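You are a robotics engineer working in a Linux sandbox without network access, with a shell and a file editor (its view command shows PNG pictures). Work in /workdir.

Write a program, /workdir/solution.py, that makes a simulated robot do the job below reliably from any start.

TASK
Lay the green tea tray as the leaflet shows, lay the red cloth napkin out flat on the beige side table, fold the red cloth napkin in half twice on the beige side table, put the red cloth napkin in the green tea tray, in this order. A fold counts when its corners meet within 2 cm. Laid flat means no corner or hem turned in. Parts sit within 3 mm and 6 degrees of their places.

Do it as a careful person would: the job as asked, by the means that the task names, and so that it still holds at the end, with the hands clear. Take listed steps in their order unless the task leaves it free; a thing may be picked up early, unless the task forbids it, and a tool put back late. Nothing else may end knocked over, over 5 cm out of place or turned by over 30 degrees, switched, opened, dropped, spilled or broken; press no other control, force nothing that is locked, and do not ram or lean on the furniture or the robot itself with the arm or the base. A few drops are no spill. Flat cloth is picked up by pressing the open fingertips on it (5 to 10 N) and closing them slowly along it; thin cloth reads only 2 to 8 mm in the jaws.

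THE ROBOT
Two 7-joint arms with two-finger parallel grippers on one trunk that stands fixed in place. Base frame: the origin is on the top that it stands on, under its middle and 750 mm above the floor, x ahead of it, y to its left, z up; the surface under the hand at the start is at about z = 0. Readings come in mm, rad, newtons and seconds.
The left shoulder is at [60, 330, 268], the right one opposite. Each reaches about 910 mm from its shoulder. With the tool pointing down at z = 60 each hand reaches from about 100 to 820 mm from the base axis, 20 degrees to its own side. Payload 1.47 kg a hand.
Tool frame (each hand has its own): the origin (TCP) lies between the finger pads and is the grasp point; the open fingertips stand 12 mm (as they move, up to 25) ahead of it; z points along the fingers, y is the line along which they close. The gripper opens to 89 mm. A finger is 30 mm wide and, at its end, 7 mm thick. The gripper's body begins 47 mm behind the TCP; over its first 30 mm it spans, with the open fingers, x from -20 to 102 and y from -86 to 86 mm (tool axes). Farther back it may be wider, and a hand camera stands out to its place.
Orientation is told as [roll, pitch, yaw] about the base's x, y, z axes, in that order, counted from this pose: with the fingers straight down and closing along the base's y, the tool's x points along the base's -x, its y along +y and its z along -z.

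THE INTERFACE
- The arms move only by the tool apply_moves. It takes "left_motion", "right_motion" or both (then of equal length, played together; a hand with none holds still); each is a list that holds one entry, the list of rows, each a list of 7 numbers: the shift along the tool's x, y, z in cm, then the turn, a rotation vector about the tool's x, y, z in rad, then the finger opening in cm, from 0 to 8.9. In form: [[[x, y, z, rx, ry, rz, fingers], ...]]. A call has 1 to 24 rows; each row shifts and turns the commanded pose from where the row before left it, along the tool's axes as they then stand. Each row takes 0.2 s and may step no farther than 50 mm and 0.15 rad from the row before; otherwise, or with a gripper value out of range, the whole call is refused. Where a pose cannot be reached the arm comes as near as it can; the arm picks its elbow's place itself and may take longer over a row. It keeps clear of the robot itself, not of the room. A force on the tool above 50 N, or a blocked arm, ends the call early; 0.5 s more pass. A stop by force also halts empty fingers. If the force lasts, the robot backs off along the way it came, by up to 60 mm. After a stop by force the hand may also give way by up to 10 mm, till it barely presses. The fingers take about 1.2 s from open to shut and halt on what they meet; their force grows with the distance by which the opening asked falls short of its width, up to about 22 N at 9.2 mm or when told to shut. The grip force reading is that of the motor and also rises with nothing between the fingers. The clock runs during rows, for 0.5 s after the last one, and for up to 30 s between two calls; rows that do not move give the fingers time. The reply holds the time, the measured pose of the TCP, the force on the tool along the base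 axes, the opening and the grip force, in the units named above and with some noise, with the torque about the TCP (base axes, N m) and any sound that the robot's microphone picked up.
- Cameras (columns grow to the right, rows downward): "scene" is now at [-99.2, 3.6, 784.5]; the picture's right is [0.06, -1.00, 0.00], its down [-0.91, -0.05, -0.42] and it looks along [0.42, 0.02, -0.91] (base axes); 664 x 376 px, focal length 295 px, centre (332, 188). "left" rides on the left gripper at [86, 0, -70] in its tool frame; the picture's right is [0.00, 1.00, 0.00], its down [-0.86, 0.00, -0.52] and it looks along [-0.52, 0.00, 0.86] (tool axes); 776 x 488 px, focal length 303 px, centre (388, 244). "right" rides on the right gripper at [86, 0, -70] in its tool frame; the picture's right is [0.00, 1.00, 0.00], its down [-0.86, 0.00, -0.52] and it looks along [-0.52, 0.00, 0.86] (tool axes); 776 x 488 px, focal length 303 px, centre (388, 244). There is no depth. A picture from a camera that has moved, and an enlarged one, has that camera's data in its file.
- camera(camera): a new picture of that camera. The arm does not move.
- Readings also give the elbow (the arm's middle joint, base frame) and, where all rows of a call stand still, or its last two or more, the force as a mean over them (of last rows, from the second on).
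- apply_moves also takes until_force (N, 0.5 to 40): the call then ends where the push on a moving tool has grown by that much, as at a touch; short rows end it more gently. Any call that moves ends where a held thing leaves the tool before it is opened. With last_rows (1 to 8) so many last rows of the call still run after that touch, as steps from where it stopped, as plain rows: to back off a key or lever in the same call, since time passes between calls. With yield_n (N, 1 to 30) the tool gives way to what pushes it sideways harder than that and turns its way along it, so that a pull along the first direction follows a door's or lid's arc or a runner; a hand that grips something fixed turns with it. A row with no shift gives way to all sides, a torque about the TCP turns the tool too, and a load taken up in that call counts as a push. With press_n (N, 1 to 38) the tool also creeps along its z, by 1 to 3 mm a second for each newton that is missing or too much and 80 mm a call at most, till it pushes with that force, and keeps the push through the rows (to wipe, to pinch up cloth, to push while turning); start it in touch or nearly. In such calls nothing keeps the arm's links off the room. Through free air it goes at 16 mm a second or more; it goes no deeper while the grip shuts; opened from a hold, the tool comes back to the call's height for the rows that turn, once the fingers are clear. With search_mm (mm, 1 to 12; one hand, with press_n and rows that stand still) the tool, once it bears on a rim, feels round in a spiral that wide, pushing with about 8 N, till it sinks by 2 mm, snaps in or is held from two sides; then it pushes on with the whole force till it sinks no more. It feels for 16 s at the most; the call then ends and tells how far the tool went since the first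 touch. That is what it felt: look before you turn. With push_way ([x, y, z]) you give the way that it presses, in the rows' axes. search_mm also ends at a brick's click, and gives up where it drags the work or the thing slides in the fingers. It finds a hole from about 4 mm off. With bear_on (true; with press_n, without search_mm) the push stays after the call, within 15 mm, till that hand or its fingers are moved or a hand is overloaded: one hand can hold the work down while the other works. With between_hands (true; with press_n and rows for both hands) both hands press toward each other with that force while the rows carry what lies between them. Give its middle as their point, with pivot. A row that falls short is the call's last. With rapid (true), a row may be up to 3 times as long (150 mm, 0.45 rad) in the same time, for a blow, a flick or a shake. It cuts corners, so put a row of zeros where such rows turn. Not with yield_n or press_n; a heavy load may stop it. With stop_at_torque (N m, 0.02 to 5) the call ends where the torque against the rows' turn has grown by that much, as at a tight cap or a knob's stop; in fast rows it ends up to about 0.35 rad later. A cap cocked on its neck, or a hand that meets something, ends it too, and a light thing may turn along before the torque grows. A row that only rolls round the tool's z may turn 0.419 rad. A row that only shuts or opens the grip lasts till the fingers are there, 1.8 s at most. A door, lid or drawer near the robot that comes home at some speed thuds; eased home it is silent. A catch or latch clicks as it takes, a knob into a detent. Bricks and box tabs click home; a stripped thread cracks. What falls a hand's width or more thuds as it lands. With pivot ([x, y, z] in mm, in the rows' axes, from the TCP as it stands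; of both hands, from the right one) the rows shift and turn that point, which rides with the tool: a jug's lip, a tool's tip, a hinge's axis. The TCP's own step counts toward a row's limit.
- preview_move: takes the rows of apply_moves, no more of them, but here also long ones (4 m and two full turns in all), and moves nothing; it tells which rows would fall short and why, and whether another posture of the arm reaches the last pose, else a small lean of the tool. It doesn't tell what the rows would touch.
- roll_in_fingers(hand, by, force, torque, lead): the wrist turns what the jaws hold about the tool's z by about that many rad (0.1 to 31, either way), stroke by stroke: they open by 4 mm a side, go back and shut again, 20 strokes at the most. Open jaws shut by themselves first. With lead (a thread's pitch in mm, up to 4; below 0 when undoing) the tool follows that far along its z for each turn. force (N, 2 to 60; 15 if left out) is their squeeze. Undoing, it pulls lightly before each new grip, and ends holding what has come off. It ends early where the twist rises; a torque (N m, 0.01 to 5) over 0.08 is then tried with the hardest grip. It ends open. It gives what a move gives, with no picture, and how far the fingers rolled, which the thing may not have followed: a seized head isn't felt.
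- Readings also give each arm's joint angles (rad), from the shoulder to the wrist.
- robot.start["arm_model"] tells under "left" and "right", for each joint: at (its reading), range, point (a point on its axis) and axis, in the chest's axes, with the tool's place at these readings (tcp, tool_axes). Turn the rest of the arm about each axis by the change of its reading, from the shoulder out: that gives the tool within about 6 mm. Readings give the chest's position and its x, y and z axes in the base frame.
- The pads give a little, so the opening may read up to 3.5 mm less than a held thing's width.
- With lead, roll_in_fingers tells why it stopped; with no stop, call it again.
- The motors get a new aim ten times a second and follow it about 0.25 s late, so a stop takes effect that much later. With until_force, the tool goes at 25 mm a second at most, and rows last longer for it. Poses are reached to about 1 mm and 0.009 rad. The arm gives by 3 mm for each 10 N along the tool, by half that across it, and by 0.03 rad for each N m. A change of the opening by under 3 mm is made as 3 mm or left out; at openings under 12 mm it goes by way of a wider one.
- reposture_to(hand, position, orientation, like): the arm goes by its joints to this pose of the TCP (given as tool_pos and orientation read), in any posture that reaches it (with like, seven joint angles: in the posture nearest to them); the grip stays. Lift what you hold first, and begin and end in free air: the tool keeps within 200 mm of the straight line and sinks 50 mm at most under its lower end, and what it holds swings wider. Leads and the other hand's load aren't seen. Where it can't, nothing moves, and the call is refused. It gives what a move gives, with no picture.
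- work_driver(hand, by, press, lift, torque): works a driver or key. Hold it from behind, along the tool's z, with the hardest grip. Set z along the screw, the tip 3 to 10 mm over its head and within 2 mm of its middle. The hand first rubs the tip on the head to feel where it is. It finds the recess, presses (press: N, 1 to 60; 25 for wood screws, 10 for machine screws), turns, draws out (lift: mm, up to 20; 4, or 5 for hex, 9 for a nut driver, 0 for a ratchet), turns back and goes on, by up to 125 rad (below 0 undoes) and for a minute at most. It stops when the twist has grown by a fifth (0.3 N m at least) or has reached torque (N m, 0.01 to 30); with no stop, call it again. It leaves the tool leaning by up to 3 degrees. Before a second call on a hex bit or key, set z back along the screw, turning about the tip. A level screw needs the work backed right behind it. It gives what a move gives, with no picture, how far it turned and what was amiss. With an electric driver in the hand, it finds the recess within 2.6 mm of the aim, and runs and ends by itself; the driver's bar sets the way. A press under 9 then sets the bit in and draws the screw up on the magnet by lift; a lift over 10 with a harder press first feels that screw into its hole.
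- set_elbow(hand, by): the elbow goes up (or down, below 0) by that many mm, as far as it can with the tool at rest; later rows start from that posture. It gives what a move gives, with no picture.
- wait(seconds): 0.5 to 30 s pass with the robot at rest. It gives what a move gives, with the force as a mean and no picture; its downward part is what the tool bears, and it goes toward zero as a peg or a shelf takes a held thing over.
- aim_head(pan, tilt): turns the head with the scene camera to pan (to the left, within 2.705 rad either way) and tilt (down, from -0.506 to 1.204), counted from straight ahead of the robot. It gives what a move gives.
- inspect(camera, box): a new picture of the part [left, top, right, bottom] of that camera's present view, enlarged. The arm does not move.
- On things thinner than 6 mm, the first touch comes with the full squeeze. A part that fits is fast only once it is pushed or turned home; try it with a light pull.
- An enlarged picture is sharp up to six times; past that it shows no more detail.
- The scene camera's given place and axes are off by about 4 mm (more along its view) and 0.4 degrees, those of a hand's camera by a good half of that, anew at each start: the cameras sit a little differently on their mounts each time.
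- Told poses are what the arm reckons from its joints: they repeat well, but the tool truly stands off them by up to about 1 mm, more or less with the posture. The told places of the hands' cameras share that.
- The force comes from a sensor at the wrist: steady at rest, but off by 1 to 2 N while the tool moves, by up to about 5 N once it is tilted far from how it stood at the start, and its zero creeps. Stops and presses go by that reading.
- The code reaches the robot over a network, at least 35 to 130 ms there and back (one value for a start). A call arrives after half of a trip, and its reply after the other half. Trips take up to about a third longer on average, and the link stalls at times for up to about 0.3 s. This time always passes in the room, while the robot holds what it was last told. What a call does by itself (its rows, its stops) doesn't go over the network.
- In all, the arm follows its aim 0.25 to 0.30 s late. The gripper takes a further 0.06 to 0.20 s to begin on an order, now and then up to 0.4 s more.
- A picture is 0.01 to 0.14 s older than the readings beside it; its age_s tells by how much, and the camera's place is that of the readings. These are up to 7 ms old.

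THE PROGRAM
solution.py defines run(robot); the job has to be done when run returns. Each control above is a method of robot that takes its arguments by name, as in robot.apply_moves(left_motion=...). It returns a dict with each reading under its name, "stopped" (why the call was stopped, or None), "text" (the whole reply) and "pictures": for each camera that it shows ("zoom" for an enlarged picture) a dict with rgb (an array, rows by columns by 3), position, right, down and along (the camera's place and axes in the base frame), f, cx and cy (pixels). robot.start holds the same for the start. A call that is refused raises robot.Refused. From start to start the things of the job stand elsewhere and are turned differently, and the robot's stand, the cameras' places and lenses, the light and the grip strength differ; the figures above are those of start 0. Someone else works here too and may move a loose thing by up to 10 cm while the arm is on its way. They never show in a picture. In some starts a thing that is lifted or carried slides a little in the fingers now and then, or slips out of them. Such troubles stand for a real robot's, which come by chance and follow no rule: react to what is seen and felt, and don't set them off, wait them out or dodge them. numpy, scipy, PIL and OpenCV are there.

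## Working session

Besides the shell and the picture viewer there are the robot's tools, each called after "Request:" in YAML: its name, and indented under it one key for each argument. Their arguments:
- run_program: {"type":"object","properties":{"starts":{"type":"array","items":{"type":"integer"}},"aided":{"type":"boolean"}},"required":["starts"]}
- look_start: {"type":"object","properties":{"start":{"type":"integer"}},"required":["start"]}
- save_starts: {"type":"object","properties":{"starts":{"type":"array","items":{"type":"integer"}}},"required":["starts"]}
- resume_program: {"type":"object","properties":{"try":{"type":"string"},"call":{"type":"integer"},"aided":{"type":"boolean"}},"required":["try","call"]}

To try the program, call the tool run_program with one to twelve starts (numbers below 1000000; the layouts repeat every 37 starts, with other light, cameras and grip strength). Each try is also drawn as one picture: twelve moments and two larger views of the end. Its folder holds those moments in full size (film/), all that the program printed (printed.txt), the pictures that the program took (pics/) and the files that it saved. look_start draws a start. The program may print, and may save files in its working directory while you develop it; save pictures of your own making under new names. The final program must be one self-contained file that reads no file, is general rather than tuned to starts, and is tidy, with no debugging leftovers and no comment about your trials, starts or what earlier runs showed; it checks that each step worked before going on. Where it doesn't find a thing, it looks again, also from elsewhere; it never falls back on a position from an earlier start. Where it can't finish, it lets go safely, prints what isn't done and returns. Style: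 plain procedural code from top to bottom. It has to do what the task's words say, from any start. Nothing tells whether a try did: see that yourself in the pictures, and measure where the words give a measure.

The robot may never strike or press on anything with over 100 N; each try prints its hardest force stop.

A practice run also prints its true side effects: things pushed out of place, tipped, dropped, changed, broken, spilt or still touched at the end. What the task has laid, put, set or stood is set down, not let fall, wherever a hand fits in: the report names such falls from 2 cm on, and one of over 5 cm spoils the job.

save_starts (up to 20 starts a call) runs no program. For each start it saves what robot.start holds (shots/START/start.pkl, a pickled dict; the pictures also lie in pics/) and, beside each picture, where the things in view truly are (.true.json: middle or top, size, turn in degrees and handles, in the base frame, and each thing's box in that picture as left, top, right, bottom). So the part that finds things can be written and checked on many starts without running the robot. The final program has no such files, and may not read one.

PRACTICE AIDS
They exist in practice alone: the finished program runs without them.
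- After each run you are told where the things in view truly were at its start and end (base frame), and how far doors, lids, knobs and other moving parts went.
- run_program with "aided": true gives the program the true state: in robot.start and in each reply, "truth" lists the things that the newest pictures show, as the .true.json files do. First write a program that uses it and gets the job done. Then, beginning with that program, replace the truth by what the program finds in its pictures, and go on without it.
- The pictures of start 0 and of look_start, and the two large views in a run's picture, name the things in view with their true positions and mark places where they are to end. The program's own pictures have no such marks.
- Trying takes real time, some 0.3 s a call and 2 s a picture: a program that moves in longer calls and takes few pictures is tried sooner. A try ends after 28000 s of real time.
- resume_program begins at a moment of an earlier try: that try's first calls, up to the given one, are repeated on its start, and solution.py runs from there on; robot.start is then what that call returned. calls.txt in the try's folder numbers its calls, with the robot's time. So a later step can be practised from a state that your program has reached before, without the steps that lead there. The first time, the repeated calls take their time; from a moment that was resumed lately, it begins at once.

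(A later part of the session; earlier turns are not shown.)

```bash
cd /workdir; cat src/napsee.py src/arm.py src/see.py
```

```text
# ---------------------------------------------------------------- seeing the napkin

def cloth_layers(pic, grid):
    """Redness, yellowness and sight of each cell of a level grid; what the dark fingers cover counts as unseen."""
    values, seen = sample(pic, grid, tints(pic))
    fingers = (values[..., 0] < 4.0) & (values[..., 1] < 0.3) & (values[..., 1] > -0.2)
    fingers = cv2.morphologyEx(fingers.astype(np.uint8), cv2.MORPH_OPEN, disc(4))
    return values[..., 1], values[..., 2], seen & ~cv2.dilate(fingers, disc(4)).astype(bool)


def shape_of(grid, red, yellow, seen):
    """The napkin on a grid: its patch, stripes, outline, middle and share of its full area. None if it is not there."""
    strong = seen & (red > 0.5)
    if strong.sum() * CELL ** 2 < 1500:
        return None
    patch = cv2.morphologyEx((seen & (red > 0.48 * np.percentile(red[strong], 70))).astype(np.uint8), cv2.MORPH_CLOSE, disc(4))
    patch = ndimage.binary_fill_holes(blobs(cv2.morphologyEx(patch, cv2.MORPH_OPEN, disc(1)))[0])
    plain, bright = np.percentile(yellow[patch], [40, 96])
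    border = max(cv2.findContours(patch.astype(np.uint8), cv2.RETR_EXTERNAL, cv2.CHAIN_APPROX_NONE)[0], key=len)[:, 0, ::-1]
    hidden = ~ndimage.binary_erosion(seen, disc(3))[tuple(border.T)]
    return {"origin": grid[0, 0, :2], "patch": patch.astype(np.float32), "stripes": np.clip((yellow - plain) / (bright - plain), 0, 1) * patch,
            "outline": grid[tuple(border.T)][:, :2], "hidden": hidden, "middle": grid[patch][:, :2].mean(0), "share": patch.sum() * (CELL / SIDE) ** 2}


def read(shape, layer, points):
    """A layer of a shape at points of the table."""
    cells = (np.asarray(points) - shape["origin"]) / CELL
    return ndimage.map_coordinates(shape[layer], np.moveaxis(cells, -1, 0), order=1)


def in_frame(origin, way, along, across):
    """Points given along a direction and to the left of it."""
    return origin + np.asarray(along, float)[..., None] * heading(way) + np.asarray(across, float)[..., None] * heading(way + np.pi / 2)


def squareness(shape, tip, way):
    """How much a tip looks like a corner that lies flat: a right angle with its two stripes at their distance (0 to 1)."""
    best, run, shifts = 0.0, np.arange(10.0, 62.0, 4.0), np.arange(-4.0, 4.1, 2.0)[:, None]
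    for turn in (-0.12, -0.06, 0.0, 0.06, 0.12):
        edge = way + turn - np.pi / 4
        stripes = min(read(shape, "stripes", in_frame(tip, edge, *uv)).mean(-1).max() for uv in ((MARGIN + shifts, run), (run, MARGIN + shifts)))
        inside, outside = (read(shape, "patch", [in_frame(tip, edge, run, d), in_frame(tip, edge, d, run)]).mean() for d in (5.0, -6.0))
        best = max(best, min(stripes / 0.6, 1.0) * inside * (1 - outside))
    return best


def tips_of(shape):
    """The outline's tips, each with its place, the way into the cloth, its angle and how much it is a flat corner."""
    outline, angles = shape["outline"], np.arange(72) * np.pi / 36
    spokes = heading(angles).T
    cover = np.mean([read(shape, "patch", outline[:, None] + r * spokes) for r in (14.0, 24.0, 34.0)], 0)
    opening = cover.mean(1) * 2 * np.pi
    tips = []
    for i in np.argsort(opening):
        if opening[i] < 2.35 and not shape["hidden"][i] and all(np.linalg.norm(outline[i] - t["p"]) > 40 for t in tips):
            way = np.arctan2(*(cover[i] @ spokes)[::-1])
            near = outline[np.linalg.norm(outline - outline[i], axis=1) < 6]
            p = near[np.argsort(near @ heading(way))[:3]].mean(0) - 2 * heading(way)
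            tips.append({"p": p, "way": way, "angle": opening[i], "square": squareness(shape, p, way)})
    return tips


def find_stripe(shape, start, way, span=22.0, swing=0.3):
    """The stripe that runs into the cloth near a point of its rim: where it meets the rim, and its direction. Or None."""
    shifts, run = np.arange(-span, span + 0.1, 0.5), np.arange(8.0, 80.0, 2.0)
    turns = np.arange(-swing, swing + 0.01, 0.02)
    score = np.array([read(shape, "stripes", in_frame(start, way + t, run, shifts[:, None])).mean(1) for t in turns])
    t, s = np.unravel_index(ndimage.gaussian_filter(score, (1, 2)).argmax(), score.shape)
    way, steps = way + turns[t], np.arange(-30.0, 30.0, 0.5)
    start = in_frame(start, way, 0.0, shifts[s])
    covered = read(shape, "patch", in_frame(start, way, steps[:, None], [-12, -8, 8, 12])).mean(1)
    if score[t, s] < 0.5 or covered[0] > 0.3 or covered[-1] < 0.7:
        return None
    return in_frame(start, way, 30.0 - 0.5 * covered.sum(), 0.0), way


def box_of(shape):
    """The rectangle that fits the outline: its middle, the direction of its long side, its sides and how full it is."""
    centre, sides, angle = cv2.minAreaRect(shape["outline"].astype(np.float32))
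    way = np.radians(angle) + (np.pi / 2 if sides[1] > sides[0] else 0.0)
    return np.array(centre), way, np.array(sorted(sides)[::-1]), shape["share"] * SIDE ** 2 / np.prod(sides)

# ---------------------------------------------------------------- the arms in the room

def tips_ahead(gap):
    """How far the fingertips stand ahead of the TCP at an opening."""
    return 25.7 - 55.0 * (1 - np.sqrt(1 - ((gap / 2 - 8) / 55.0) ** 2))


def reach(hand, p):
    return np.linalg.norm(np.asarray(p)[:2] - SHOULDER[hand])


def reach_at(z):
    """How far from its shoulder a hand that points down reaches at a height."""
    return 76.0 + np.sqrt(649.0 ** 2 - (z - 21.0) ** 2)


def turnable(hand, p, yaw, margin=0.3):
    return margin < twist(hand, p, yaw) < 2 * np.pi - margin


def wrist_travel(hand, p, yaw):
    return abs(twist(hand, p, yaw) - twist(hand, position(hand), yaw_and_lean(hand)[0]))


def easy_yaw(hand, p, wish=None):
    """A yaw at p that the wrist can take: near a wish if there is one, and with little turning."""
    yaws = [y for y in np.arange(-np.pi, np.pi, 0.05) if turnable(hand, p, y, 0.5)]
    return min(yaws, key=lambda y: (0 if wish is None else abs(wrap(y - wish))) + 0.1 * wrist_travel(hand, p, y))


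def follow(hand, angles, p, axes, swing=0.0):
    """The least change of the joints toward a nearby pose, with a swing of the elbow that leaves the tool alone."""
    points, pivots, tcp, tool_axes = skeleton(hand, angles)
    jacobian = np.vstack([np.cross(pivots, tcp - points).T / 300, pivots.T])
    idle = np.linalg.svd(jacobian)[2][-1]
    sideways = np.cross(pivots[:3], points[3] - points[:3]).T @ idle[:3] @ np.cross([0, 0, 1], tcp - points[0])
    error = np.r_[(p - tcp) / 300, rotvec(axes @ tool_axes.T)]
    return angles + np.linalg.pinv(jacobian, 0.02) @ error + swing * np.sign(sideways) * idle


def ease(hand, angles):
    """How well an arm stands: its forearm off the side wall, its elbow upright and its joints off their stops."""
    points, pivots, tcp, _ = skeleton(hand, angles)
    wall = now["table"][1][1] - (points[3][1] + FOREARM[0] * pivots[3][1] + FOREARM[1])
    aside = (points[3] - points[0])[:2] @ heading(azimuth(hand, tcp) + np.pi / 2)
    return min(wall, 25.0) - 0.05 * abs(aside) - 4 * abs(angles[2]) - 100 * max(abs(angles[6]) - 2.95, 0)


def mind_elbow(hand, stops, enough=20.0, sway=None):
    """Before a move: swing the elbow to where the whole way through the stops is easiest. Returns whether it did."""
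    track = []
    for a, b in pairs(plan(hand, stops)):
        track += list(np.linspace(a, b, int(max(np.linalg.norm(b[:3] - a[:3]) / 50, abs(b[3] - a[3]) / 0.3)) + 2)[1:])

    def merit(angles):
        values = []
        for s in track:
            angles = follow(hand, angles, s[:3], tool(s[3], s[4:6]))
            values.append(ease(hand, angles))
        return min(values)

    start = joints(hand)
    _, _, p, axes = skeleton(hand, start)
    sway = sway or 4 + 0.15 * max(p[2] - 80, 0)
    choices = [(merit(start) + 4, None)]
    for swing in (-0.2, 0.2) if choices[0][0] < enough + 4 else ():
        angles = start
        for k in range(1, 9):
            angles = follow(hand, follow(hand, angles, p, axes, swing), p, axes)
            if np.linalg.norm(skeleton(hand, (start + angles) / 2)[2] - p) > sway or ease(hand, angles) < min(ease(hand, start), 5):
                break
            choices.append((merit(angles) - 0.2 * k, angles))
    angles = max(choices, key=lambda c: c[0])[1]
    note("elbow", hand, choices[0][0] - 4, max(c[0] for c in choices), position(hand), start, angles) if angles is not None or choices[0][0] < 12 else 0
    if angles is not None:
        call("reposture_to", hand=hand, position=position(hand).tolist(), orientation=now["reply"][hand + "_orientation"], like=angles.tolist())
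    return angles is not None


def glide(paths, step=35.0):
    """Move one hand or both stop by stop, setting an elbow anew where the next stretch asks for it."""
    for k in range(len(next(iter(paths.values())))):
        for hand, stops in paths.items():
            for _ in range(3):
                if not mind_elbow(hand, stops[k:k + 2], enough=10.0, sway=5.0):
                    break
        if move({hand: stops[k:k + 1] for hand, stops in paths.items()}, step)["stopped"]:
            return False
    return True


def straighten(hand):
    """Bring an elbow that leans far to one side back over the arm."""
    angles = joints(hand)
    if abs(angles[2]) > 1.3 and abs(angles[1]) > 0.5:
        side = 1 if hand == "right" else -1
        spot = np.array([460.0, -260.0 * side, 440.0])
        wrist = 2.3 * np.sign(angles[6])
        yaw = wrap(azimuth(hand, spot) - np.pi - side * wrist)
        rise(hand, spot[2])
        like = [side * azimuth(hand, spot), -0.2, 0.0, 1.7, 0.0, 1.6, wrist]
        call("reposture_to", hand=hand, position=spot.tolist(), orientation=[0.0, 0.0, float(yaw)], like=[float(v) for v in like])


def obstacles(but=None):
    """Everything that a hand might meet, as rows of x, y, radius and height."""
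    lo, hi = now["table"]
    rows = [(*p["foot"][:2], 31.0, p["foot"][2] + PARTS[p["kind"]]["height"]) for p in now["parts"] + now["laid"] if p is not but]
    rows += [(*xy, 8.0, 60.0) for xy in now["cloth"]]
    rows += [(hi[0] + 15, y, 15.0, 2000.0) for y in np.arange(lo[1], hi[1], 15)]
    rows += [(x, hi[1] + 15, 15.0, 2000.0) for x in np.arange(-100, hi[0], 15)]
    rows += [(*SHOULDER[h], 70.0, 330.0) for h in HANDS]
    if "row" in now:
        x, y = now["row"][:2]
        rows += [(x + 70 + 0.36 * z, y + d, 5.0, z + 25) for z in range(0, 260, 25) for d in range(-280, 290, 15)]
        rows += [(x - RING_AHEAD + a * TRAY[0], y + b * TRAY[1], 6.0, 20.0) for t in np.linspace(-1, 1, 25) for a, b in ((t, 1), (t, -1), (1, t), (-1, t))]
    return np.array(rows)


def room(p, yaw, gap, things):
    """The least level distance between a hand that points down and the things that reach up to it."""
    local = (things[:, :2] - p[:2]) @ tool(yaw)[:2, :2]
    boxes = ((-15, 15, gap / 2 + 9, -25), (-18, 18, gap / 2 + 28, 5), (-25, 104, 88, 42), (-42, 104, 88, 75), (-78, 104, 88, 100))
    least = 100.0
    for back, front, half, rise in boxes:
        tall = things[:, 3] > p[2] + rise
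        dx = np.maximum(back - local[tall, 0], local[tall, 0] - front)
        dy = abs(local[tall, 1]) - half
        distance = np.hypot(np.maximum(dx, 0), np.maximum(dy, 0)) + np.minimum(np.maximum(dx, dy), 0)
        least = np.min(distance - things[tall, 2], initial=least)
    return least


def roomy_yaw(hand, p, gap, things):
    yaws = [y for y in np.arange(-np.pi, np.pi, 0.1) if turnable(hand, p, y, 0.4)]
    return max(yaws, key=lambda y: min(room(p, y, gap, things), 25.0) - 2.5 * wrist_travel(hand, p, y))


def route(hand, p, yaw, **stop):
    """Stops on the way to a pose; near the walls and the leaflet the hand draws back and does its turning in the open."""
    here, things = position(hand), obstacles()
    things = things[things[:, 3] > min(here[2], p[2]) + 42]
    direct = [dict(stop, p=p, yaw=yaw)]
    a, b = plan(hand, direct)
    rooms = [room(s[:3], s[3], OPEN, things) for s in np.linspace(a, b, 16)]
    if min(rooms) > min(rooms[0] - 3, rooms[-1] - 3, 20):
        return direct
    hi = now["table"][1]
    x_most = min(hi[0] - 190, now["row"][0] - 80 if "row" in now else hi[0])
    opens = [np.clip(q, [290, -2000, 0], [x_most if q[1] < hi[1] - 480 else hi[0] - 190, hi[1] - 160, 2000]) for q in (here, p)]
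    opens[0][0] = opens[1][0] = min(opens[0][0], opens[1][0])
    return [{"p": opens[0]}, dict(stop, p=opens[1], turn=b[3] - a[3]), {"p": p}]


def travel(hand, p, yaw, then=(), **stop):
    """Go through free air to a pose, with the elbow set for the way there and for the stops that are to follow."""
    stop.setdefault("lean", (0.0, 0.0))
    for _ in range(2):
        mind_elbow(hand, route(hand, p, yaw, **stop) + list(then))
        before = width(hand)
        move({hand: route(hand, p, yaw, **stop)})
        if np.linalg.norm(position(hand) - p) < 6 or ("grip" not in stop and width(hand) < before - 3):
            return
    raise RuntimeError(f"the {hand} arm is held up on its way")


def rise(hand, z):
    if position(hand)[2] < z - 3:
        go(hand, p=at(position(hand), z))


def park(hand):
    """Take a hand out of the other's way and out of the head camera's sight of the table's middle."""
    spot = np.array([400.0, min(now["table"][1][1] - 190, 520.0), 320.0]) if hand == "left" else np.array([330.0, -470.0, 320.0])
    if np.linalg.norm(position(hand) - spot) > 10:
        rise(hand, HOVER)
        travel(hand, spot, easy_yaw(hand, spot))


def take_turn(hand):
    """Park the other hand, so that this one has the table to itself."""
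    park("left" if hand == "right" else "right")

# ---------------------------------------------------------------- pictures

def tones(pic):
    """Brightness, redness and yellowness as logarithms, so that shade changes only the first."""
    if "tones" not in pic:
        r, g, b = np.moveaxis(np.log(cv2.GaussianBlur(pic["rgb"].astype(np.float32), (0, 0), 0.7) + 6.0), -1, 0)
        pic["tones"] = np.dstack([(r + g + b) / 3, r - g, g - b])
    return pic["tones"]


def sample(pic, points, image=None):
    """The picture's values at points in space, and whether each of them is in view."""
    image = tones(pic) if image is None else image
    uv = project(pic, points).astype(np.float32) - 0.5
    seen = (uv[..., 0] > 0) & (uv[..., 1] > 0) & (uv[..., 0] < image.shape[1] - 1) & (uv[..., 1] < image.shape[0] - 1)
    flat = uv if uv.ndim == 3 else uv.reshape(1, -1, 2)
    values = cv2.remap(image, flat[..., 0], flat[..., 1], cv2.INTER_LINEAR, borderMode=cv2.BORDER_REPLICATE)
    return values.reshape(uv.shape[:-1] + image.shape[2:]), seen


def mesh(lo, hi, cell, z):
    x, y = np.meshgrid(np.arange(lo[0], hi[0], cell), np.arange(lo[1], hi[1], cell), indexing="ij")
    return np.dstack([x, y, np.full_like(x, z)])


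def hoops(centre, radii, count=48, axes=np.eye(3)):
    """Points on circles round a centre, as an array of radii by angles by 3."""
    a = np.arange(count) * 2 * np.pi / count
    out = np.outer(np.cos(a), axes[:, 0]) + np.outer(np.sin(a), axes[:, 1])
    return np.asarray(centre, float) + np.asarray(radii, float)[:, None, None] * out


def roundness(pic, grid, cell, radius):
    """For each cell of a level grid, how well the picture's edges form a circle round it."""
    values, seen = sample(pic, grid)
    values = cv2.GaussianBlur(values * np.float32([1, 2.5, 1.5]), (0, 0), 0.7)
    slope = (cv2.Sobel(values, -1, 0, 1) + 1j * cv2.Sobel(values, -1, 1, 0)) / (8 * cell)
    field = (slope ** 2).sum(-1) / ((abs(slope) ** 2).sum(-1) + 0.02 ** 2) * seen
    n = int(radius / cell) + 3
    offset = (np.arange(-n, n + 1)[:, None] + 1j * np.arange(-n, n + 1)) * cell
    weight = np.exp(-0.5 * ((abs(offset) - radius) / cell) ** 2)
    kernel = weight / weight.sum() * np.exp(2j * np.angle(offset))
    return sum(cv2.filter2D(part(field).astype(np.float32), -1, part(kernel), borderType=cv2.BORDER_CONSTANT) for part in (np.real, np.imag))


def peaks(score, floor, reach):
    top = (score == ndimage.maximum_filter(score, reach)) & (score > floor)
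    return sorted(map(tuple, np.argwhere(top)), key=lambda i: -score[i])


def wood_tone(pic):
    """Redness and yellowness of the table in this camera; all other colours are judged against it."""
    values, seen = sample(pic, mesh((100, -250), (650, 480), 8.0, 0.0))
    known = now["wood"].get(pic["camera"])
    centre, spread = (np.array([0.08, 0.28]), np.array([0.17, 0.18])) if known is None else (known, np.array([0.05, 0.07]))
    for _ in range(4):
        near = seen & (abs(values[..., 1:] - centre) < spread).all(-1) & (values[..., 0] > 4.2) & (values[..., 0] < 5.45)
        if near.sum() < 400:
            break
        centre, spread = np.median(values[near][:, 1:], 0), np.array([0.06, 0.08])
        now["wood"][pic["camera"]] = centre
    return centre


def tints(pic):
    """Brightness, and redness and yellowness beyond those of the table."""
    if "tints" not in pic:
        pic["tints"] = (tones(pic) - [0.0, *wood_tone(pic)]).astype(np.float32)
    return pic["tints"]


def rim_profiles(pic, centre, axes, rims):
    """Along short spokes across a thing's rims: the points, and how clear an edge lies at each (0 to 1)."""
    if "soft" not in pic:
        pic["soft"] = cv2.GaussianBlur(pic["rgb"].astype(np.float32), (0, 0), 0.7)
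    points = np.hstack([hoops(centre + axes[:, 2] * height, radius + SPOKE, 72, axes) for radius, height in rims])
    values, seen = sample(pic, points, pic["soft"])
    slope = ndimage.gaussian_filter1d(np.linalg.norm(np.gradient(values, SPOKE, axis=0), axis=-1), 1.5, axis=0)
    crest = (slope == ndimage.maximum_filter1d(slope, 7, axis=0)) & seen.all(0)
    crest[[0, -1]] = False
    return points, crest * slope ** 2 / (slope ** 2 + 10.0 ** 2 + 0.1 * slope.max(0) ** 2)


def rim_edges(pic, centre, axes, rims, window):
    """Pixels of the edges close to a thing's rims, each with its rim's radius and height."""
    points, clear = rim_profiles(pic, centre, axes, rims)
    merit = clear * np.exp(-0.5 * (SPOKE / window) ** 2)[:, None]
    best, spoke = merit.argmax(0), np.arange(merit.shape[1])
    return np.hstack([project(pic, points[best, spoke]), np.repeat(rims, 72, axis=0)])[merit[best, spoke] > 0.1]


def rim_misfit(pic, edges, centre, axes):
    d = rays(pic, edges[:, :2]) @ axes
    origin = (pic["position"] - centre) @ axes
    hit = origin[:2] + d[:, :2] * ((edges[:, 3] - origin[2]) / d[:, 2])[:, None]
    return np.linalg.norm(hit, axis=1) - edges[:, 2]


def fit_rims(pic, rims, centre, axes=np.eye(3)):
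    """The foot of a round thing that is within 4 mm of centre, and the share of its rims that was seen."""
    _, clear = rim_profiles(pic, centre, axes, rims)
    clear = ndimage.gaussian_filter1d(clear, 3.0, axis=0)
    shifts = mesh((-4, -4), (4.1, 4.1), 0.25, 0.0).reshape(-1, 3)
    along = shifts @ np.tile(hoops(np.zeros(3), [1.0], 72)[0], (len(rims), 1)).T
    index = np.rint(np.interp(along, SPOKE, np.arange(len(SPOKE)))).astype(int)
    centre = centre + axes @ shifts[clear[index, np.arange(clear.shape[1])].sum(1).argmax()]
    edges = rim_edges(pic, centre, axes, rims, 0.6)
    if len(edges) < 15:
        return centre, 0.0
    fit = least_squares(lambda q: rim_misfit(pic, edges, centre + axes[:, :2] @ q, axes), np.zeros(2), loss="cauchy", f_scale=0.3)
    return centre + axes[:, :2] @ fit.x, (abs(fit.fun) < 0.45).sum() / clear.shape[1]


def looks_like(pic, kind, foot):
    """Whether the colours on a round shape are those of this kind of part."""
    top = foot + [0, 0, PARTS[kind]["rims"][0][1]]
    (_, red, yellow), (_, rim_red, rim_yellow) = (np.median(sample(pic, hoops(top, radii), tints(pic))[0].reshape(-1, 3), 0) for radii in ([5, 9, 13], [25, 26]))
    if kind == "holder":
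        return 0.11 < red < 0.35 and -0.03 < yellow < 0.3 and 0.1 < rim_red < 0.3
    if kind == "lid":
        return yellow > 0.38 and red < 0.3
    if kind == "pot":
        wall_yellow = np.percentile(sample(pic, hoops(top, [23]), tints(pic))[0][..., 2], 75)
        return red < 0.0 and yellow < 0.0 and (rim_yellow > 0.03 or wall_yellow > 0.25)
    return red < -0.02 and yellow < -0.04 and -0.22 < rim_red < -0.02 and rim_yellow < -0.05


def find_parts(pic, kinds, lo, hi, z=0.0):
    """The upright parts whose feet are at height z within an area, best first."""
    found = []
    for kind in kinds:
        rims = PARTS[kind]["rims"]
        grid = mesh(np.asarray(lo) - 36, np.asarray(hi) + 36, 1.5, z + rims[0][1])
        score = np.mean([roundness(pic, grid, 1.5, r) for r, _ in rims], 0)
        found += [(score[c], kind, grid[c]) for c in peaks(score, 0.5, 21)[:12] if looks_like(pic, kind, at(grid[c], z))]
    parts, sights = [], []
    for score, kind, top in sorted(found, key=lambda f: -f[0]):
        if all(np.linalg.norm(on_plane(pic, pixel, top[2]) - top) > 25 for pixel in sights):
            sights.append(project(pic, top))
            parts.append({"kind": kind, "foot": fit_rims(pic, PARTS[kind]["rims"], at(top, z))[0], "score": score})
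    return parts


def find_near(pic, kind, foot, span):
    """The foot of an upright part that is known to stand within a span of a point, or None."""
    rims = PARTS[kind]["rims"]
    grid = mesh(foot[:2] - span - 36, foot[:2] + span + 36, 1.5, foot[2] + rims[0][1])
    score = np.mean([roundness(pic, grid, 1.5, r) for r, _ in rims], 0)
    best = peaks(score * (np.linalg.norm(grid[..., :2] - foot[:2], axis=-1) < span), 0.6, 21)
    return fit_rims(pic, rims, at(grid[best[0]], foot[2]))[0] if best else None


def disc(radius):
    n = int(radius)
    return (np.hypot(*np.mgrid[-n:n + 1, -n:n + 1]) <= radius + 0.3).astype(np.uint8)


def blobs(mask):
    """The connected patches of a mask, largest first."""
    labels, count = ndimage.label(mask)
    sizes = np.bincount(labels.ravel(), minlength=count + 1)[1:]
    return [labels == i + 1 for i in np.argsort(-sizes)[:6]]


def table_and_tray(pic):
    """From a wide view: the table's least and greatest x and y, and about where the tray is (None if unseen)."""
    grid = mesh((-200, -900), (1000, 950), 5.0, 0.0)
    values, seen = sample(pic, grid, tints(pic))
    red, yellow = values[..., 1], values[..., 2]
    wood = seen & (abs(red) < 0.06) & (yellow > -0.085) & (yellow < 0.2)
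    top = blobs(cv2.morphologyEx(wood.astype(np.uint8), cv2.MORPH_OPEN, disc(3)))
    if not top:
        return None, None
    lo, hi = np.percentile(grid[top[0]][:, :2], [0.2, 99.8], axis=0)
    green = seen & (red < -0.2) & (yellow > -0.55) & (yellow < 0.0) & (grid[..., 0] < hi[0] - 40) & (grid[..., 1] < hi[1] - 40)
    trays = [b for b in blobs(cv2.morphologyEx(green.astype(np.uint8), cv2.MORPH_OPEN, disc(10))) if 800 < b.sum() < 5000]
    return (lo, hi), (np.percentile(grid[trays[0]][:, :2], [1, 99], axis=0).mean(0) if trays else None)


def ring_feet(row):
    """The three rings' middles, right to left, for a row given as x, y and the way that the tray's far end points."""
    return [at(row[:2] + k * RING_PITCH * heading(row[2] + np.pi / 2), TRAY_FLOOR) for k in (-1, 0, 1)]


def find_rings(pic, near):
    """The row of three gold rings within 250 mm of a point, or None."""
    grid = mesh(near - 250, near + 250, 1.5, TRAY_FLOOR)
    score = roundness(pic, grid, 1.5, 35.6)
    spots = [fit_rims(pic, RING, grid[c])[0][:2] for c in peaks(score, 0.42, 21)[:10]]
    for middle in spots:
        for left in spots:
            if abs(np.linalg.norm(left - middle) - RING_PITCH) < 6 and left[1] > middle[1]:
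                if any(np.linalg.norm(2 * middle - left - right) < 8 for right in spots):
                    return np.array([*middle, np.arctan2(*(left - middle)[::-1]) - np.pi / 2])
    return None


def remounted(pic, mount):
    """The picture with its camera shifted and turned, in its own axes, by a small correction."""
    axes = np.column_stack([pic["right"], pic["down"], pic["along"]])
    right, down, along = (axes @ rot(mount[3:])).T
    return {**pic, "position": pic["position"] + axes @ mount[:3], "right": right, "down": down, "along": along}


def calibrate(views, rows):
    """The camera's correction and the row of rings that make several views of the rings agree, and the misfit."""
    def misfit(q, edges):
        feet = ring_feet(q[6:])
        errors = [rim_misfit(remounted(pic, q[:6]), e, feet[k], np.eye(3)) for pic, k, e in edges]
        return np.concatenate(errors + [q[:6] / [5, 5, 5, 0.008, 0.008, 0.008]])

    q = np.r_[np.zeros(6), np.mean(rows, 0)]
    for _ in range(3):
        edges = []
        for pic, row in zip(views, rows):
            seen = remounted(pic, q[:6])
            edges += [(pic, k, rim_edges(seen, fit_rims(seen, RING, foot)[0], np.eye(3), RING, 0.6)) for k, foot in enumerate(ring_feet(row))]
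        q = least_squares(misfit, q, args=(edges,), loss="soft_l1", f_scale=0.3, x_scale=[1, 1, 1, 0.005, 0.005, 0.005, 1, 1, 0.01]).x
        rows = [q[6:]] * len(views)
    return q[:6], q[6:], np.median(abs(misfit(q, edges)))
```

```bash
cd /workdir; cat src/tray.py
```

```text
# ---------------------------------------------------------------- the tea things

def find_table_and_tray():
    """Look round with the head; returns about where the tray is."""
    extents, tray = [], None
    for pan, tilt in ((0.0, 1.1), (0.35, 1.0), (-0.35, 1.0), (-0.6, 1.15)):
        call("aim_head", pan=pan, tilt=tilt)
        table, spot = table_and_tray(picture("scene"))
        extents += list(table or [])
        tray = spot if tray is None else tray
        if extents and tray is not None and np.ptp(extents, axis=0)[1] > 750:
            break
    if not extents or tray is None:
        raise RuntimeError("the table and the tray were not found")
    now["table"] = np.min(extents, 0), np.max(extents, 0)
    return tray


def find_row(near):
    """Find the rings with the right hand's camera, and correct that camera by views from both ends of the row."""
    views, rows = [], []
    rise("right", 170.0)
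    for yaw, shift, z in ((1.3, (-20, 0), 170), (-1.3, (-20, 0), 170), (-0.9, (-100, 40), 260), (0.9, (-100, -40), 260)):
        near = rows[0][:2] if rows else near
        spot = at(near + shift, z)
        travel("right", spot, easy_yaw("right", spot, yaw))
        pic = picture("right")
        row = find_rings(pic, near)
        if row is not None:
            views.append(remounted(pic, -now["mount"].get("right", np.zeros(6))))
            rows.append(row)
            now["row"] = row
        if len(views) >= 2:
            mount, row, misfit = calibrate(views, rows)
            note("calibrated", mount, row, misfit)
            if misfit < 0.35:
                now["mount"]["right"], now["row"] = mount, row
                break
    if not rows:
        raise RuntimeError("the tray's rings were not found")


def on_tray(xy, margin=0.0):
    """Whether points lie within the tray's outline, widened by a margin."""
    x, y, way = now["row"]
    d = np.asarray(xy)[..., :2] - [x, y]
    return (abs(d @ heading(way) + RING_AHEAD) < TRAY[0] + margin) & (abs(d @ heading(way + np.pi / 2)) < TRAY[1] + margin)


def wanted(kind):
    return [k for k, _ in SETTING].count(kind) - [p["kind"] for p in now["laid"]].count(kind)


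def notice(pic):
    """Bring the list of parts that are yet to be laid up to date; returns those seen in this picture."""
    lo, hi = now["table"]
    near = pic["position"][:2]
    span = 1.6 * pic["position"][2]
    lo, hi = np.maximum([60, lo[1]], near - span), np.minimum(hi, near + span)
    seen = [p for p in find_parts(pic, PARTS, lo, hi) if all(np.linalg.norm(p["foot"][:2] - q["foot"][:2]) > 50 for q in now["laid"])]
    seen = [p for p in seen if p["score"] > 0.6 and (p["foot"][0] < now["row"][0] + 50 or p["foot"][1] > now["row"][1] + 140)]
    for p in seen:
        if on_tray(p["foot"]):
            p["foot"] = fit_rims(pic, PARTS[p["kind"]]["rims"], at(p["foot"], TRAY_FLOOR))[0]
    unseen = [p for p in now["parts"] if all(np.linalg.norm(p["foot"] - q["foot"]) > 40 for q in seen)]
    unseen.sort(key=lambda p: -np.linalg.norm(project(pic, p["foot"]) - [pic["cx"], pic["cy"] - 60]))
    now["parts"] = [p for kind in PARTS for p in [q for q in seen + unseen if q["kind"] == kind][:wanted(kind)]]
    grid = mesh(lo, hi, 12.0, 20.0)
    values, visible = sample(pic, grid, tints(pic))
    red = grid[visible & (values[..., 1] > 0.5)][:, :2]
    hidden = [xy for xy in now["cloth"] if not sample(pic, at(xy, 20.0)[None])[1][0]]
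    now["cloth"] = hidden + list(red)
    return seen


def survey(kind=None):
    """Look over the table until the parts that are still wanted, or one of the given kind, are known."""
    hi, row = now["table"][1], now["row"]
    for hand, spot, wish in (("left", (hi[0] - 300, hi[1] - 210, 370), 0.0), ("left", (hi[0] - 300, hi[1] - 420, 370), 0.0),
                             ("left", (hi[0] - 330, hi[1] - 300, 370), -1.6), ("left", (hi[0] - 330, hi[1] - 300, 370), 1.6),
                             ("right", (row[0] - 110, row[1] + 250, 330), 1.2), ("right", (row[0] - 110, row[1], 300), 1.2)):
        take_turn(hand)
        rise(hand, HOVER)
        travel(hand, np.array(spot), easy_yaw(hand, spot, wish), grip=OPEN)
        notice(picture(hand))
        kinds = [p["kind"] for p in now["parts"]]
        if kind in kinds or all(kinds.count(k) == wanted(k) for k in PARTS):
            return True
    return False


def holds(hand, kind):
    return abs(width(hand) - PARTS[kind]["width"]) < 5


def take(hand, kind, foot, yaw, gap, lift=22.0):
    """From above a part: go down round it, grip it and lift it a little. Returns where its foot is in the tool's axes."""
    shape = PARTS[kind]
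    z = foot[2] + shape["tips"] + tips_ahead(shape["width"])
    move({hand: [{"p": at(foot, position(hand)[2]), "yaw": yaw, "grip": gap}, {"p": at(foot, foot[2] + shape["height"] + 32)}]})
    blocked = go(hand, p=at(foot, z), step=5, options={"until_force": 6.0})["stopped"]
    if not blocked:
        offset = attitude(hand).T @ (foot - position(hand))
        go(hand, grip=shape["width"] + 3.0)
        go(hand, grip=max(shape["width"] - 12.0, 0.0))
        if holds(hand, kind):
            go(hand, p=position(hand) + [0, 0, lift], step=12)
        if holds(hand, kind):
            return offset * [1, 0, 1]
    note("take failed", blocked, width(hand))
    let_go(hand, gap)
    return None


def let_go(hand, gap):
    go(hand, grip=gap)
    p = position(hand)
    move({hand: [{"p": p + [0, 0, 20], "step": 10}, {"p": at(p, max(HOVER, p[2] + 60))}]})


def pick(hand, part):
    """Pick up a part after looking again from right above it. Returns its foot in the tool's axes, or None."""
    kind = part["kind"]
    gap = min(PARTS[kind]["width"] + 22.0, OPEN)
    grasp = part["foot"] + [0, 0, PARTS[kind]["tips"] + tips_ahead(gap)]
    take_turn(hand)
    yaw = roomy_yaw(hand, grasp, gap, obstacles(but=part))
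    rise(hand, HOVER)
    travel(hand, at(grasp, HOVER), yaw, then=[{"p": grasp}], grip=OPEN)
    seen = [p for p in notice(picture(hand)) if p["kind"] == kind and np.linalg.norm(p["foot"] - part["foot"]) < 15]
    now["parts"] = [p for p in now["parts"] if p is not part and not any(p is q for q in seen)]
    if not seen:
        return None
    check(kind, seen[0]["foot"], room(at(seen[0]["foot"], grasp[2]), yaw, gap, obstacles()))
    offset = take(hand, kind, seen[0]["foot"], yaw, gap)
    if offset is None:
        notice(picture(hand))
    return offset


def carry(hand, kind, offset, xy, yaw, height):
    """Carry a part to a point, no higher than the things along the way ask for. Returns whether it is still held."""
    here, things = position(hand), obstacles()
    things = things[things[:, 3] < 100]
    line = np.vstack([np.linspace(a, b, 20) for a, b in pairs([s[:2] for s in plan(hand, route(hand, at(xy, here[2]), yaw))])])
    near = np.linalg.norm(things[:, None, :2] - line, axis=-1).min(1) - things[:, 2]
    under = max(np.max(things[near < 75, 3], initial=0.0), np.max(things[near < 140, 3], initial=0.0) - offset[2] - 42)
    z = max(under + 18, height) + offset[2]
    go(hand, p=at(here, z), step=25)
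    if holds(hand, kind):
        travel(hand, at(xy, z), yaw)
    return holds(hand, kind)


def set_down(hand, kind, offset, foot):
    """Lower a held part until it stands at foot. Returns how far above that it met something (None: it is gone)."""
    p = foot - attitude(hand) @ offset
    go(hand, p=p + [0, 0, 4], step=4, options={"until_force": 4.0})
    if not now["reply"]["stopped"]:
        go(hand, p=p - [0, 0, 6], step=1.0, options={"until_force": 3.0})
    return position(hand)[2] - p[2] if holds(hand, kind) else None


def look_for_lost(hand):
    """After a part has left the fingers: look at where it was."""
    note("LOST", position(hand))
    go(hand, p=at(position(hand), HOVER + 60), grip=OPEN)
    notice(keep("lost%d" % now["reply"]["clock"], picture(hand)))


def stand_aside(hand, kind, offset):
    """Stand a held part on a free spot that both hands reach."""
    things, row = obstacles(), now["row"]
    best = np.array([390.0, max(row[1] + 280, -60.0)])
    spots = mesh(best - [90, 50], best + [110, 130], 20.0, 0.0).reshape(-1, 3)
    spots = [s for s in spots if max(reach(h, s) for h in HANDS) < REACH - 30]
    spot = max(spots, key=lambda s: min((np.linalg.norm(things[:, :2] - s[:2], axis=1) - things[:, 2]).min(), 140) - 0.05 * np.linalg.norm(s[:2] - best))
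    yaw = roomy_yaw(hand, at(spot, offset[2]), OPEN, things)
    if carry(hand, kind, offset, spot[:2], yaw, 22.0 if hand == "left" else 38.0):
        go(hand, p=at(spot, offset[2] + 18), step=20)
        if set_down(hand, kind, offset, spot) is not None:
            now["parts"].append({"kind": kind, "foot": spot, "score": 1.0})
            return let_go(hand, min(PARTS[kind]["width"] + 22.0, OPEN))
    look_for_lost(hand)


def fetch(kind):
    """Get a part of this kind into the right hand; returns its foot in the tool's axes."""
    for _ in range(10):
        part = min((p for p in now["parts"] if p["kind"] == kind), key=lambda p: reach("right", p["foot"]), default=None)
        if part is None:
            if not survey(kind):
                raise RuntimeError(f"no upright {kind} was found")
            continue
        hand = "right" if part["foot"][1] < now["row"][1] + 470 and reach("right", part["foot"]) < REACH else "left"
        offset = pick(hand, part)
        if offset is not None and hand == "right":
            return offset
        if offset is not None:
            stand_aside("left", kind, offset)
    raise RuntimeError(f"the {kind} could not be picked up")


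def ring_yaw(ring):
    """The fingers close across the row, and the camera is on the side away from the pot."""
    return now["row"][2] + (np.pi / 2 if ring == 0 else -np.pi / 2)


def seat(kind, ring):
    """Where a part's foot belongs: on its ring, or between that and the middle of the part under it."""
    under = [p["off"] for p in now["laid"] if p["ring"] == ring and p["kind"] == PARTS[kind].get("on")]
    return ring_feet(now["row"])[ring] + at(0.7 * under[0] if under else (0, 0), PARTS[kind]["seat"])


def seat_held(kind, foot, offset):
    """From above its place, set the right hand's part down there; if it does not go home, stand it aside."""
    top = foot - attitude("right") @ offset + [0, 0, PARTS[kind]["sink"] + 5]
    move({"right": [{"p": at(top, position("right")[2]), "step": 30}, {"p": top, "step": 15}]})
    high = set_down("right", kind, offset, foot) if holds("right", kind) else None
    note("set down", kind, high, force("right"))
    if high is None:
        look_for_lost("right")
    elif high > (2.2 if "on" in PARTS[kind] else 9.0):
        go("right", p=top + [0, 0, 10], step=10)
        stand_aside("right", kind, offset + [0, 0, 2])
    else:
        let_go("right", PARTS[kind]["width"] + 7.0)
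        return True
    return False


def place(kind, ring, offset):
    """Carry the right hand's part to its place, if the tray still lies as it did. Returns whether it was let go there."""
    front = ring_feet(now["row"])[ring][:2] - 100 * heading(now["row"][2])
    if not carry("right", kind, offset, front, ring_yaw(ring), 40.0):
        look_for_lost("right")
        return False
    pic = picture("right")
    fits = [(*fit_rims(pic, RING, foot), foot) for foot in ring_feet(now["row"])]
    note("front", [(seen[:2] - foot[:2], round(share, 2)) for seen, share, foot in fits])
    if not any(share > 0.35 and np.linalg.norm(seen - foot) < 3 for seen, share, foot in fits):
        stand_aside("right", kind, offset)
        look_at_tray_again()
        return False
    rise("right", seat(kind, ring)[2] + PARTS[kind]["sink"] + 15 + offset[2])
    return seat_held(kind, seat(kind, ring), offset)


def look_at_tray_again():
    park("right")
    find_row(find_table_and_tray() + RING_AHEAD * heading(0.0))
    for part in now["laid"]:
        part["foot"] = at(ring_feet(now["row"])[part["ring"]], part["foot"][2])


def sight(kind, ring):
    """From above a ring: the foot of the part on it, and how far that is off the ring's middle; None if it is not there."""
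    for _ in range(2):
        foot, yaw = seat(kind, ring), ring_yaw(ring)
        travel("right", at(foot - 45 * tool(yaw)[:, 0], HOVER + 15), yaw)
        pic = keep("sight%d" % now["reply"]["clock"], picture("right"))
        middle, share = fit_rims(pic, RING, ring_feet(now["row"])[ring])
        if share > 0.3:
            seen = find_near(pic, kind, foot, 22.0)
            note("sight", kind, (middle - ring_feet(now["row"])[ring])[:2], share, seen if seen is None else (seen - middle)[:2])
            check(kind, ring_feet(now["row"])[ring], "vs ring")
            now["row"][:2] += (middle - ring_feet(now["row"])[ring])[:2]
            return None if seen is None else (seen, (seen - middle)[:2])
        look_at_tray_again()
    return None


def true_up(kind, ring):
    """Measure a part against its ring, and take and set it again while it is off. Returns how far off it stays."""
    for allowed in (1.6, 1.8, 2.1, 2.6):
        seen = sight(kind, ring)
        if seen is None:
            notice(picture("right"))
            return None
        foot, off = seen
        if np.linalg.norm(off) < allowed:
            return off
        offset = take("right", kind, foot, ring_yaw(ring), PARTS[kind]["width"] + 9.0, PARTS[kind]["sink"] + 5)
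        if offset is not None and not seat_held(kind, seat(kind, ring), offset):
            return None
    raise RuntimeError(f"the {kind} does not sit on its place")


def lay(kind, ring):
    for _ in range(6):
        off = true_up(kind, ring) if place(kind, ring, fetch(kind)) else None
        if off is not None:
            return now["laid"].append({"kind": kind, "ring": ring, "foot": seat(kind, ring), "off": off})
    raise RuntimeError(f"the {kind} could not be set on its place")


def lay_tray():
    for hand in HANDS:
        straighten(hand)
    find_row(find_table_and_tray() + RING_AHEAD * heading(0.0))
    survey()
    for kind, ring in SETTING:
        lay(kind, ring)
```

```bash
cd /workdir; nproc; free -g | head -2; cat runs/062_start2/log.txt | cut -c1-260 | head -60; cat views.py; ls runs/062_start2
```

```text
2
               total        used        free      shared  buff/cache   available
Mem:               3           0           3           0           0           3
649   == view open 0.87 top 26.0 [[576, -88, 1], [572, 214, 1], [308, 249, 4], [274, -63, 1]] sides [302, 266, 313, 303] diag [430, 406]
649   saw 0.85 [313.73 297.62] [([569, 214], 83, 0.6), ([572, -85], 84, 0.7), ([311, 248], 99, 1.0), ([275, -59], 102, 1.0)]
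649 SPREAD 2.8 [array([311.86, 248.65]), array([275.91, -59.71])]
649 lane [210.   6.] 3.44 (370.0, 308) free 1.85 lies -6.67
649 elbow left 3.3 20.14 [436.3  79.7 410. ] [ 0.3  -0.24  0.24  1.82  0.07  1.36 -0.06] [ 0.   -0.26  0.48  1.82  0.15  1.36 -0.12]
673 pinch {'left': (1.9, 22.0, 42.0), 'right': (0.0, 15.9, 42.0)}
703 pinch {'right': (1.9, 19.3, 50.0)}
709   == taut open 0.15 top 320.0 [[589, -31, 40], [562, 276, 55], [500, 257, 313], [594, -32, 288]] sides [308, 266, 304, 248] diag [406, 387]
709 taut 270.36
716   == laid open 0.85 top 23.0 [[512, -85, 1], [432, 222, 13], [148, 143, 12], [248, -122, 1]] sides [317, 294, 283, 266] diag [429, 390]
727 STOP apply_moves stopped in row 4 (left hand): the arm was blocked (forearm on something outside); the commanded pose is now the measured one
727 TEXT apply_moves ['the left forearm leant on something, up to 40 N']
732 STOP apply_moves stopped in row 1 (left hand): the arm was blocked (forearm on something outside); the commanded pose is now the measured one
732 TEXT apply_moves ['the left forearm leant on something, up to 32 N']
732 elbow left -12.14 12.16 [169.9 130.6 112.8] [ 0.49 -0.9   0.68  2.98  0.61  1.02  0.13] [ 0.31 -1.04  0.87  2.96  0.8   1.15 -0.02]
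736   == view open 0.9 top 18.0 [[512, -84, 1], [434, 222, 12], [149, 140, 5], [238, -121, 1]] sides [315, 296, 275, 276] diag [426, 395]
736   saw 0.88 [315.11 298.44] [([435, 223], 93, 1.0), ([151, 143], 99, 0.8), ([508, -83], 101, 1.0), ([241, -136], 132, 0.1)]
736 lane [460.  26.] -0.15 (260.0, 178) free 9.51 lies 25.23
738 elbow right 18.53 23.0 [ 330.  -468.6  321.4] [ 0.12 -0.68 -0.41  2.3  -0.26  1.47  0.04] [-0.31 -0.61 -0.11  2.31 -0.07  1.43 -0.16]
759 pinch {'left': (1.9, 22.6, 38.0), 'right': (1.9, 22.2, 38.0)}
759 elbow left -18.89 14.02 [288.5 169.6  30.9] [ 0.02 -0.21  0.68  2.92  0.34  0.4  -0.95] [-0.29 -0.29  1.06  2.9   0.61  0.45 -1.13]
766   == hang1 along [  0   9 -12   1] across [-13 301 301   6] z [36 43 40 49] tips z [179, 177] w [1.9, 1.9]
780 elbow left 16.53 22.71 [505.4 163.7 138.8] [-0.35  0.17  0.73  2.15 -0.15  0.86 -1.25] [ 0.47  0.13 -0.12  2.16  0.02  0.85 -1.38]
784   == view open 0.5 top 15.0 [[303, -110, 5], [351, 201, 1], [350, 200, 6], [319, -89, 3]] sides [314, 5, 290, 26] diag [313, 291]
784   saw 0.47 [317.1  152.65] [([497, 182], 92, 1.0), ([446, -130], 94, 1.0), ([352, 202], 100, 1.0), ([304, -107], 101, 1.0)]
784 lane [ 340. -184.] -1.57 (260.0, 178) free 42.42 lies 36.56
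784 elbow left -3.12 21.06 [386.5  37.4 409.8] [ 0.53 -0.28  0.17  1.85  0.06  1.36 -0.04] [ 0.23 -0.3   0.41  1.85  0.14  1.37 -0.12]
812 pinch {'right': (2.7, 21.7, 68.0)}
812   == pinched along [ 140 -119 -117  106] across [-22 -29 -32 -11] z [7 1 6 2] tips z [296, 7] w [88.9, 2.7]
837 pinch {'left': (12.2, 14.0, 58.0)}
841   == hang2 along [  9  -4 -23   1] across [ -6  -6 -15  -2] z [18 55 59 65] tips z [178, 178] w [12.2, 2.7]
847 TEXT apply_moves ["right hand out of reach, approached as far as the arm can: row 5 (row 5: the arm would meet the robot's body; short by 11.0 mm and 0.0 rad)"]
848 TEXT apply_moves ["right hand out of reach, approached as far as the arm can: row 1 (row 1: the arm would meet the robot's body; short by 24.0 mm and 0.0 rad)"]
848 elbow right 7.5 11.5 [ 279.2 -136.5   73.5] [-1.6   1.58  1.55  2.94 -1.48  1.14 -1.83] None
849 TEXT apply_moves ["right hand out of reach, approached as far as the arm can: row 1 (row 1: the arm would meet the robot's body; short by 22.0 mm and 0.0 rad)"]
849   == laid2 along [-131 -102 -100  -63] across [  9  -3  -5 -12] z [1 1 9 6] tips z [29, 52] w [12.2, 2.7]
851 TEXT apply_moves ["right hand out of reach, approached as far as the arm can: row 1 (row 1: the arm would meet the robot's body; short by 12.0 mm and 0.0 rad)"]
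852 elbow right 0.98 4.98 [ 279.  -136.3  140.6] [-1.53  1.71  1.86  2.89 -1.24  1.33 -1.77] None
858   == view open 0.29 top 25.0 [[289, 3, 1], [277, -26, 1], [275, -29, 8], [264, -61, 10]] sides [31, 7, 33, 69] diag [35, 38]
858   saw 0.27 [187.5 166.5] [([263, -186], 97, 0.9), ([292, 2], 104, 0.3), ([415, -174], 114, 0.8), ([421, -36], 119, 0.7)]
from util import *
import sys,os
# views.py cols res dirs_or_files... : all napkin views of a run
cols,res=int(sys.argv[1]),float(sys.argv[2]); half=float(os.environ.get('HALF',230))
pats=sys.argv[3:] or [max(glob.glob('runs/*'),key=os.path.getmtime)]
ims=[]
for p in pats:
  for q in sorted(glob.glob(p)):
    for f in sorted(glob.glob(q+'/*_view.pkl')) if os.path.isdir(q) else [q]:
        d=pickle.load(open(f,'rb')); sh=d['shape']; sh={**sh,'patch':sh['patch'].astype('f'),'stripes':sh['stripes'].astype('f')}
        t=[t for t in d['truth'] or [] if 'napkin' in t['name']]; t=t[0] if t else None
        im=shape_pic(sh,half,res,t,rect(d['pic'],sh['middle'],2,half,res))
        cv2.putText(im,f"{f.split('_start')[-1][:-9]} {sh['share']:.2f}"+(f"/{t['lies_open']}" if t else ''),(3,12),0,.42,(160,0,160),1); ims.append(im)
save('a',grid(ims,cols))
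0648_view.pkl
0652_hover_l.pkl
0657_hover_r.pkl
0708_taut.pkl
0716_laid.pkl
0735_view.pkl
0738_hover_l.pkl
0743_hover_r.pkl
0765_hang1.pkl
0783_view.pkl
0792_hover_r.pkl
0812_pinched.pkl
0841_hang2.pkl
0848_laid2.pkl
0858_view.pkl
calls.txt
film
film.png
joints.txt
log.txt
pics
printed.txt
solution.py
```

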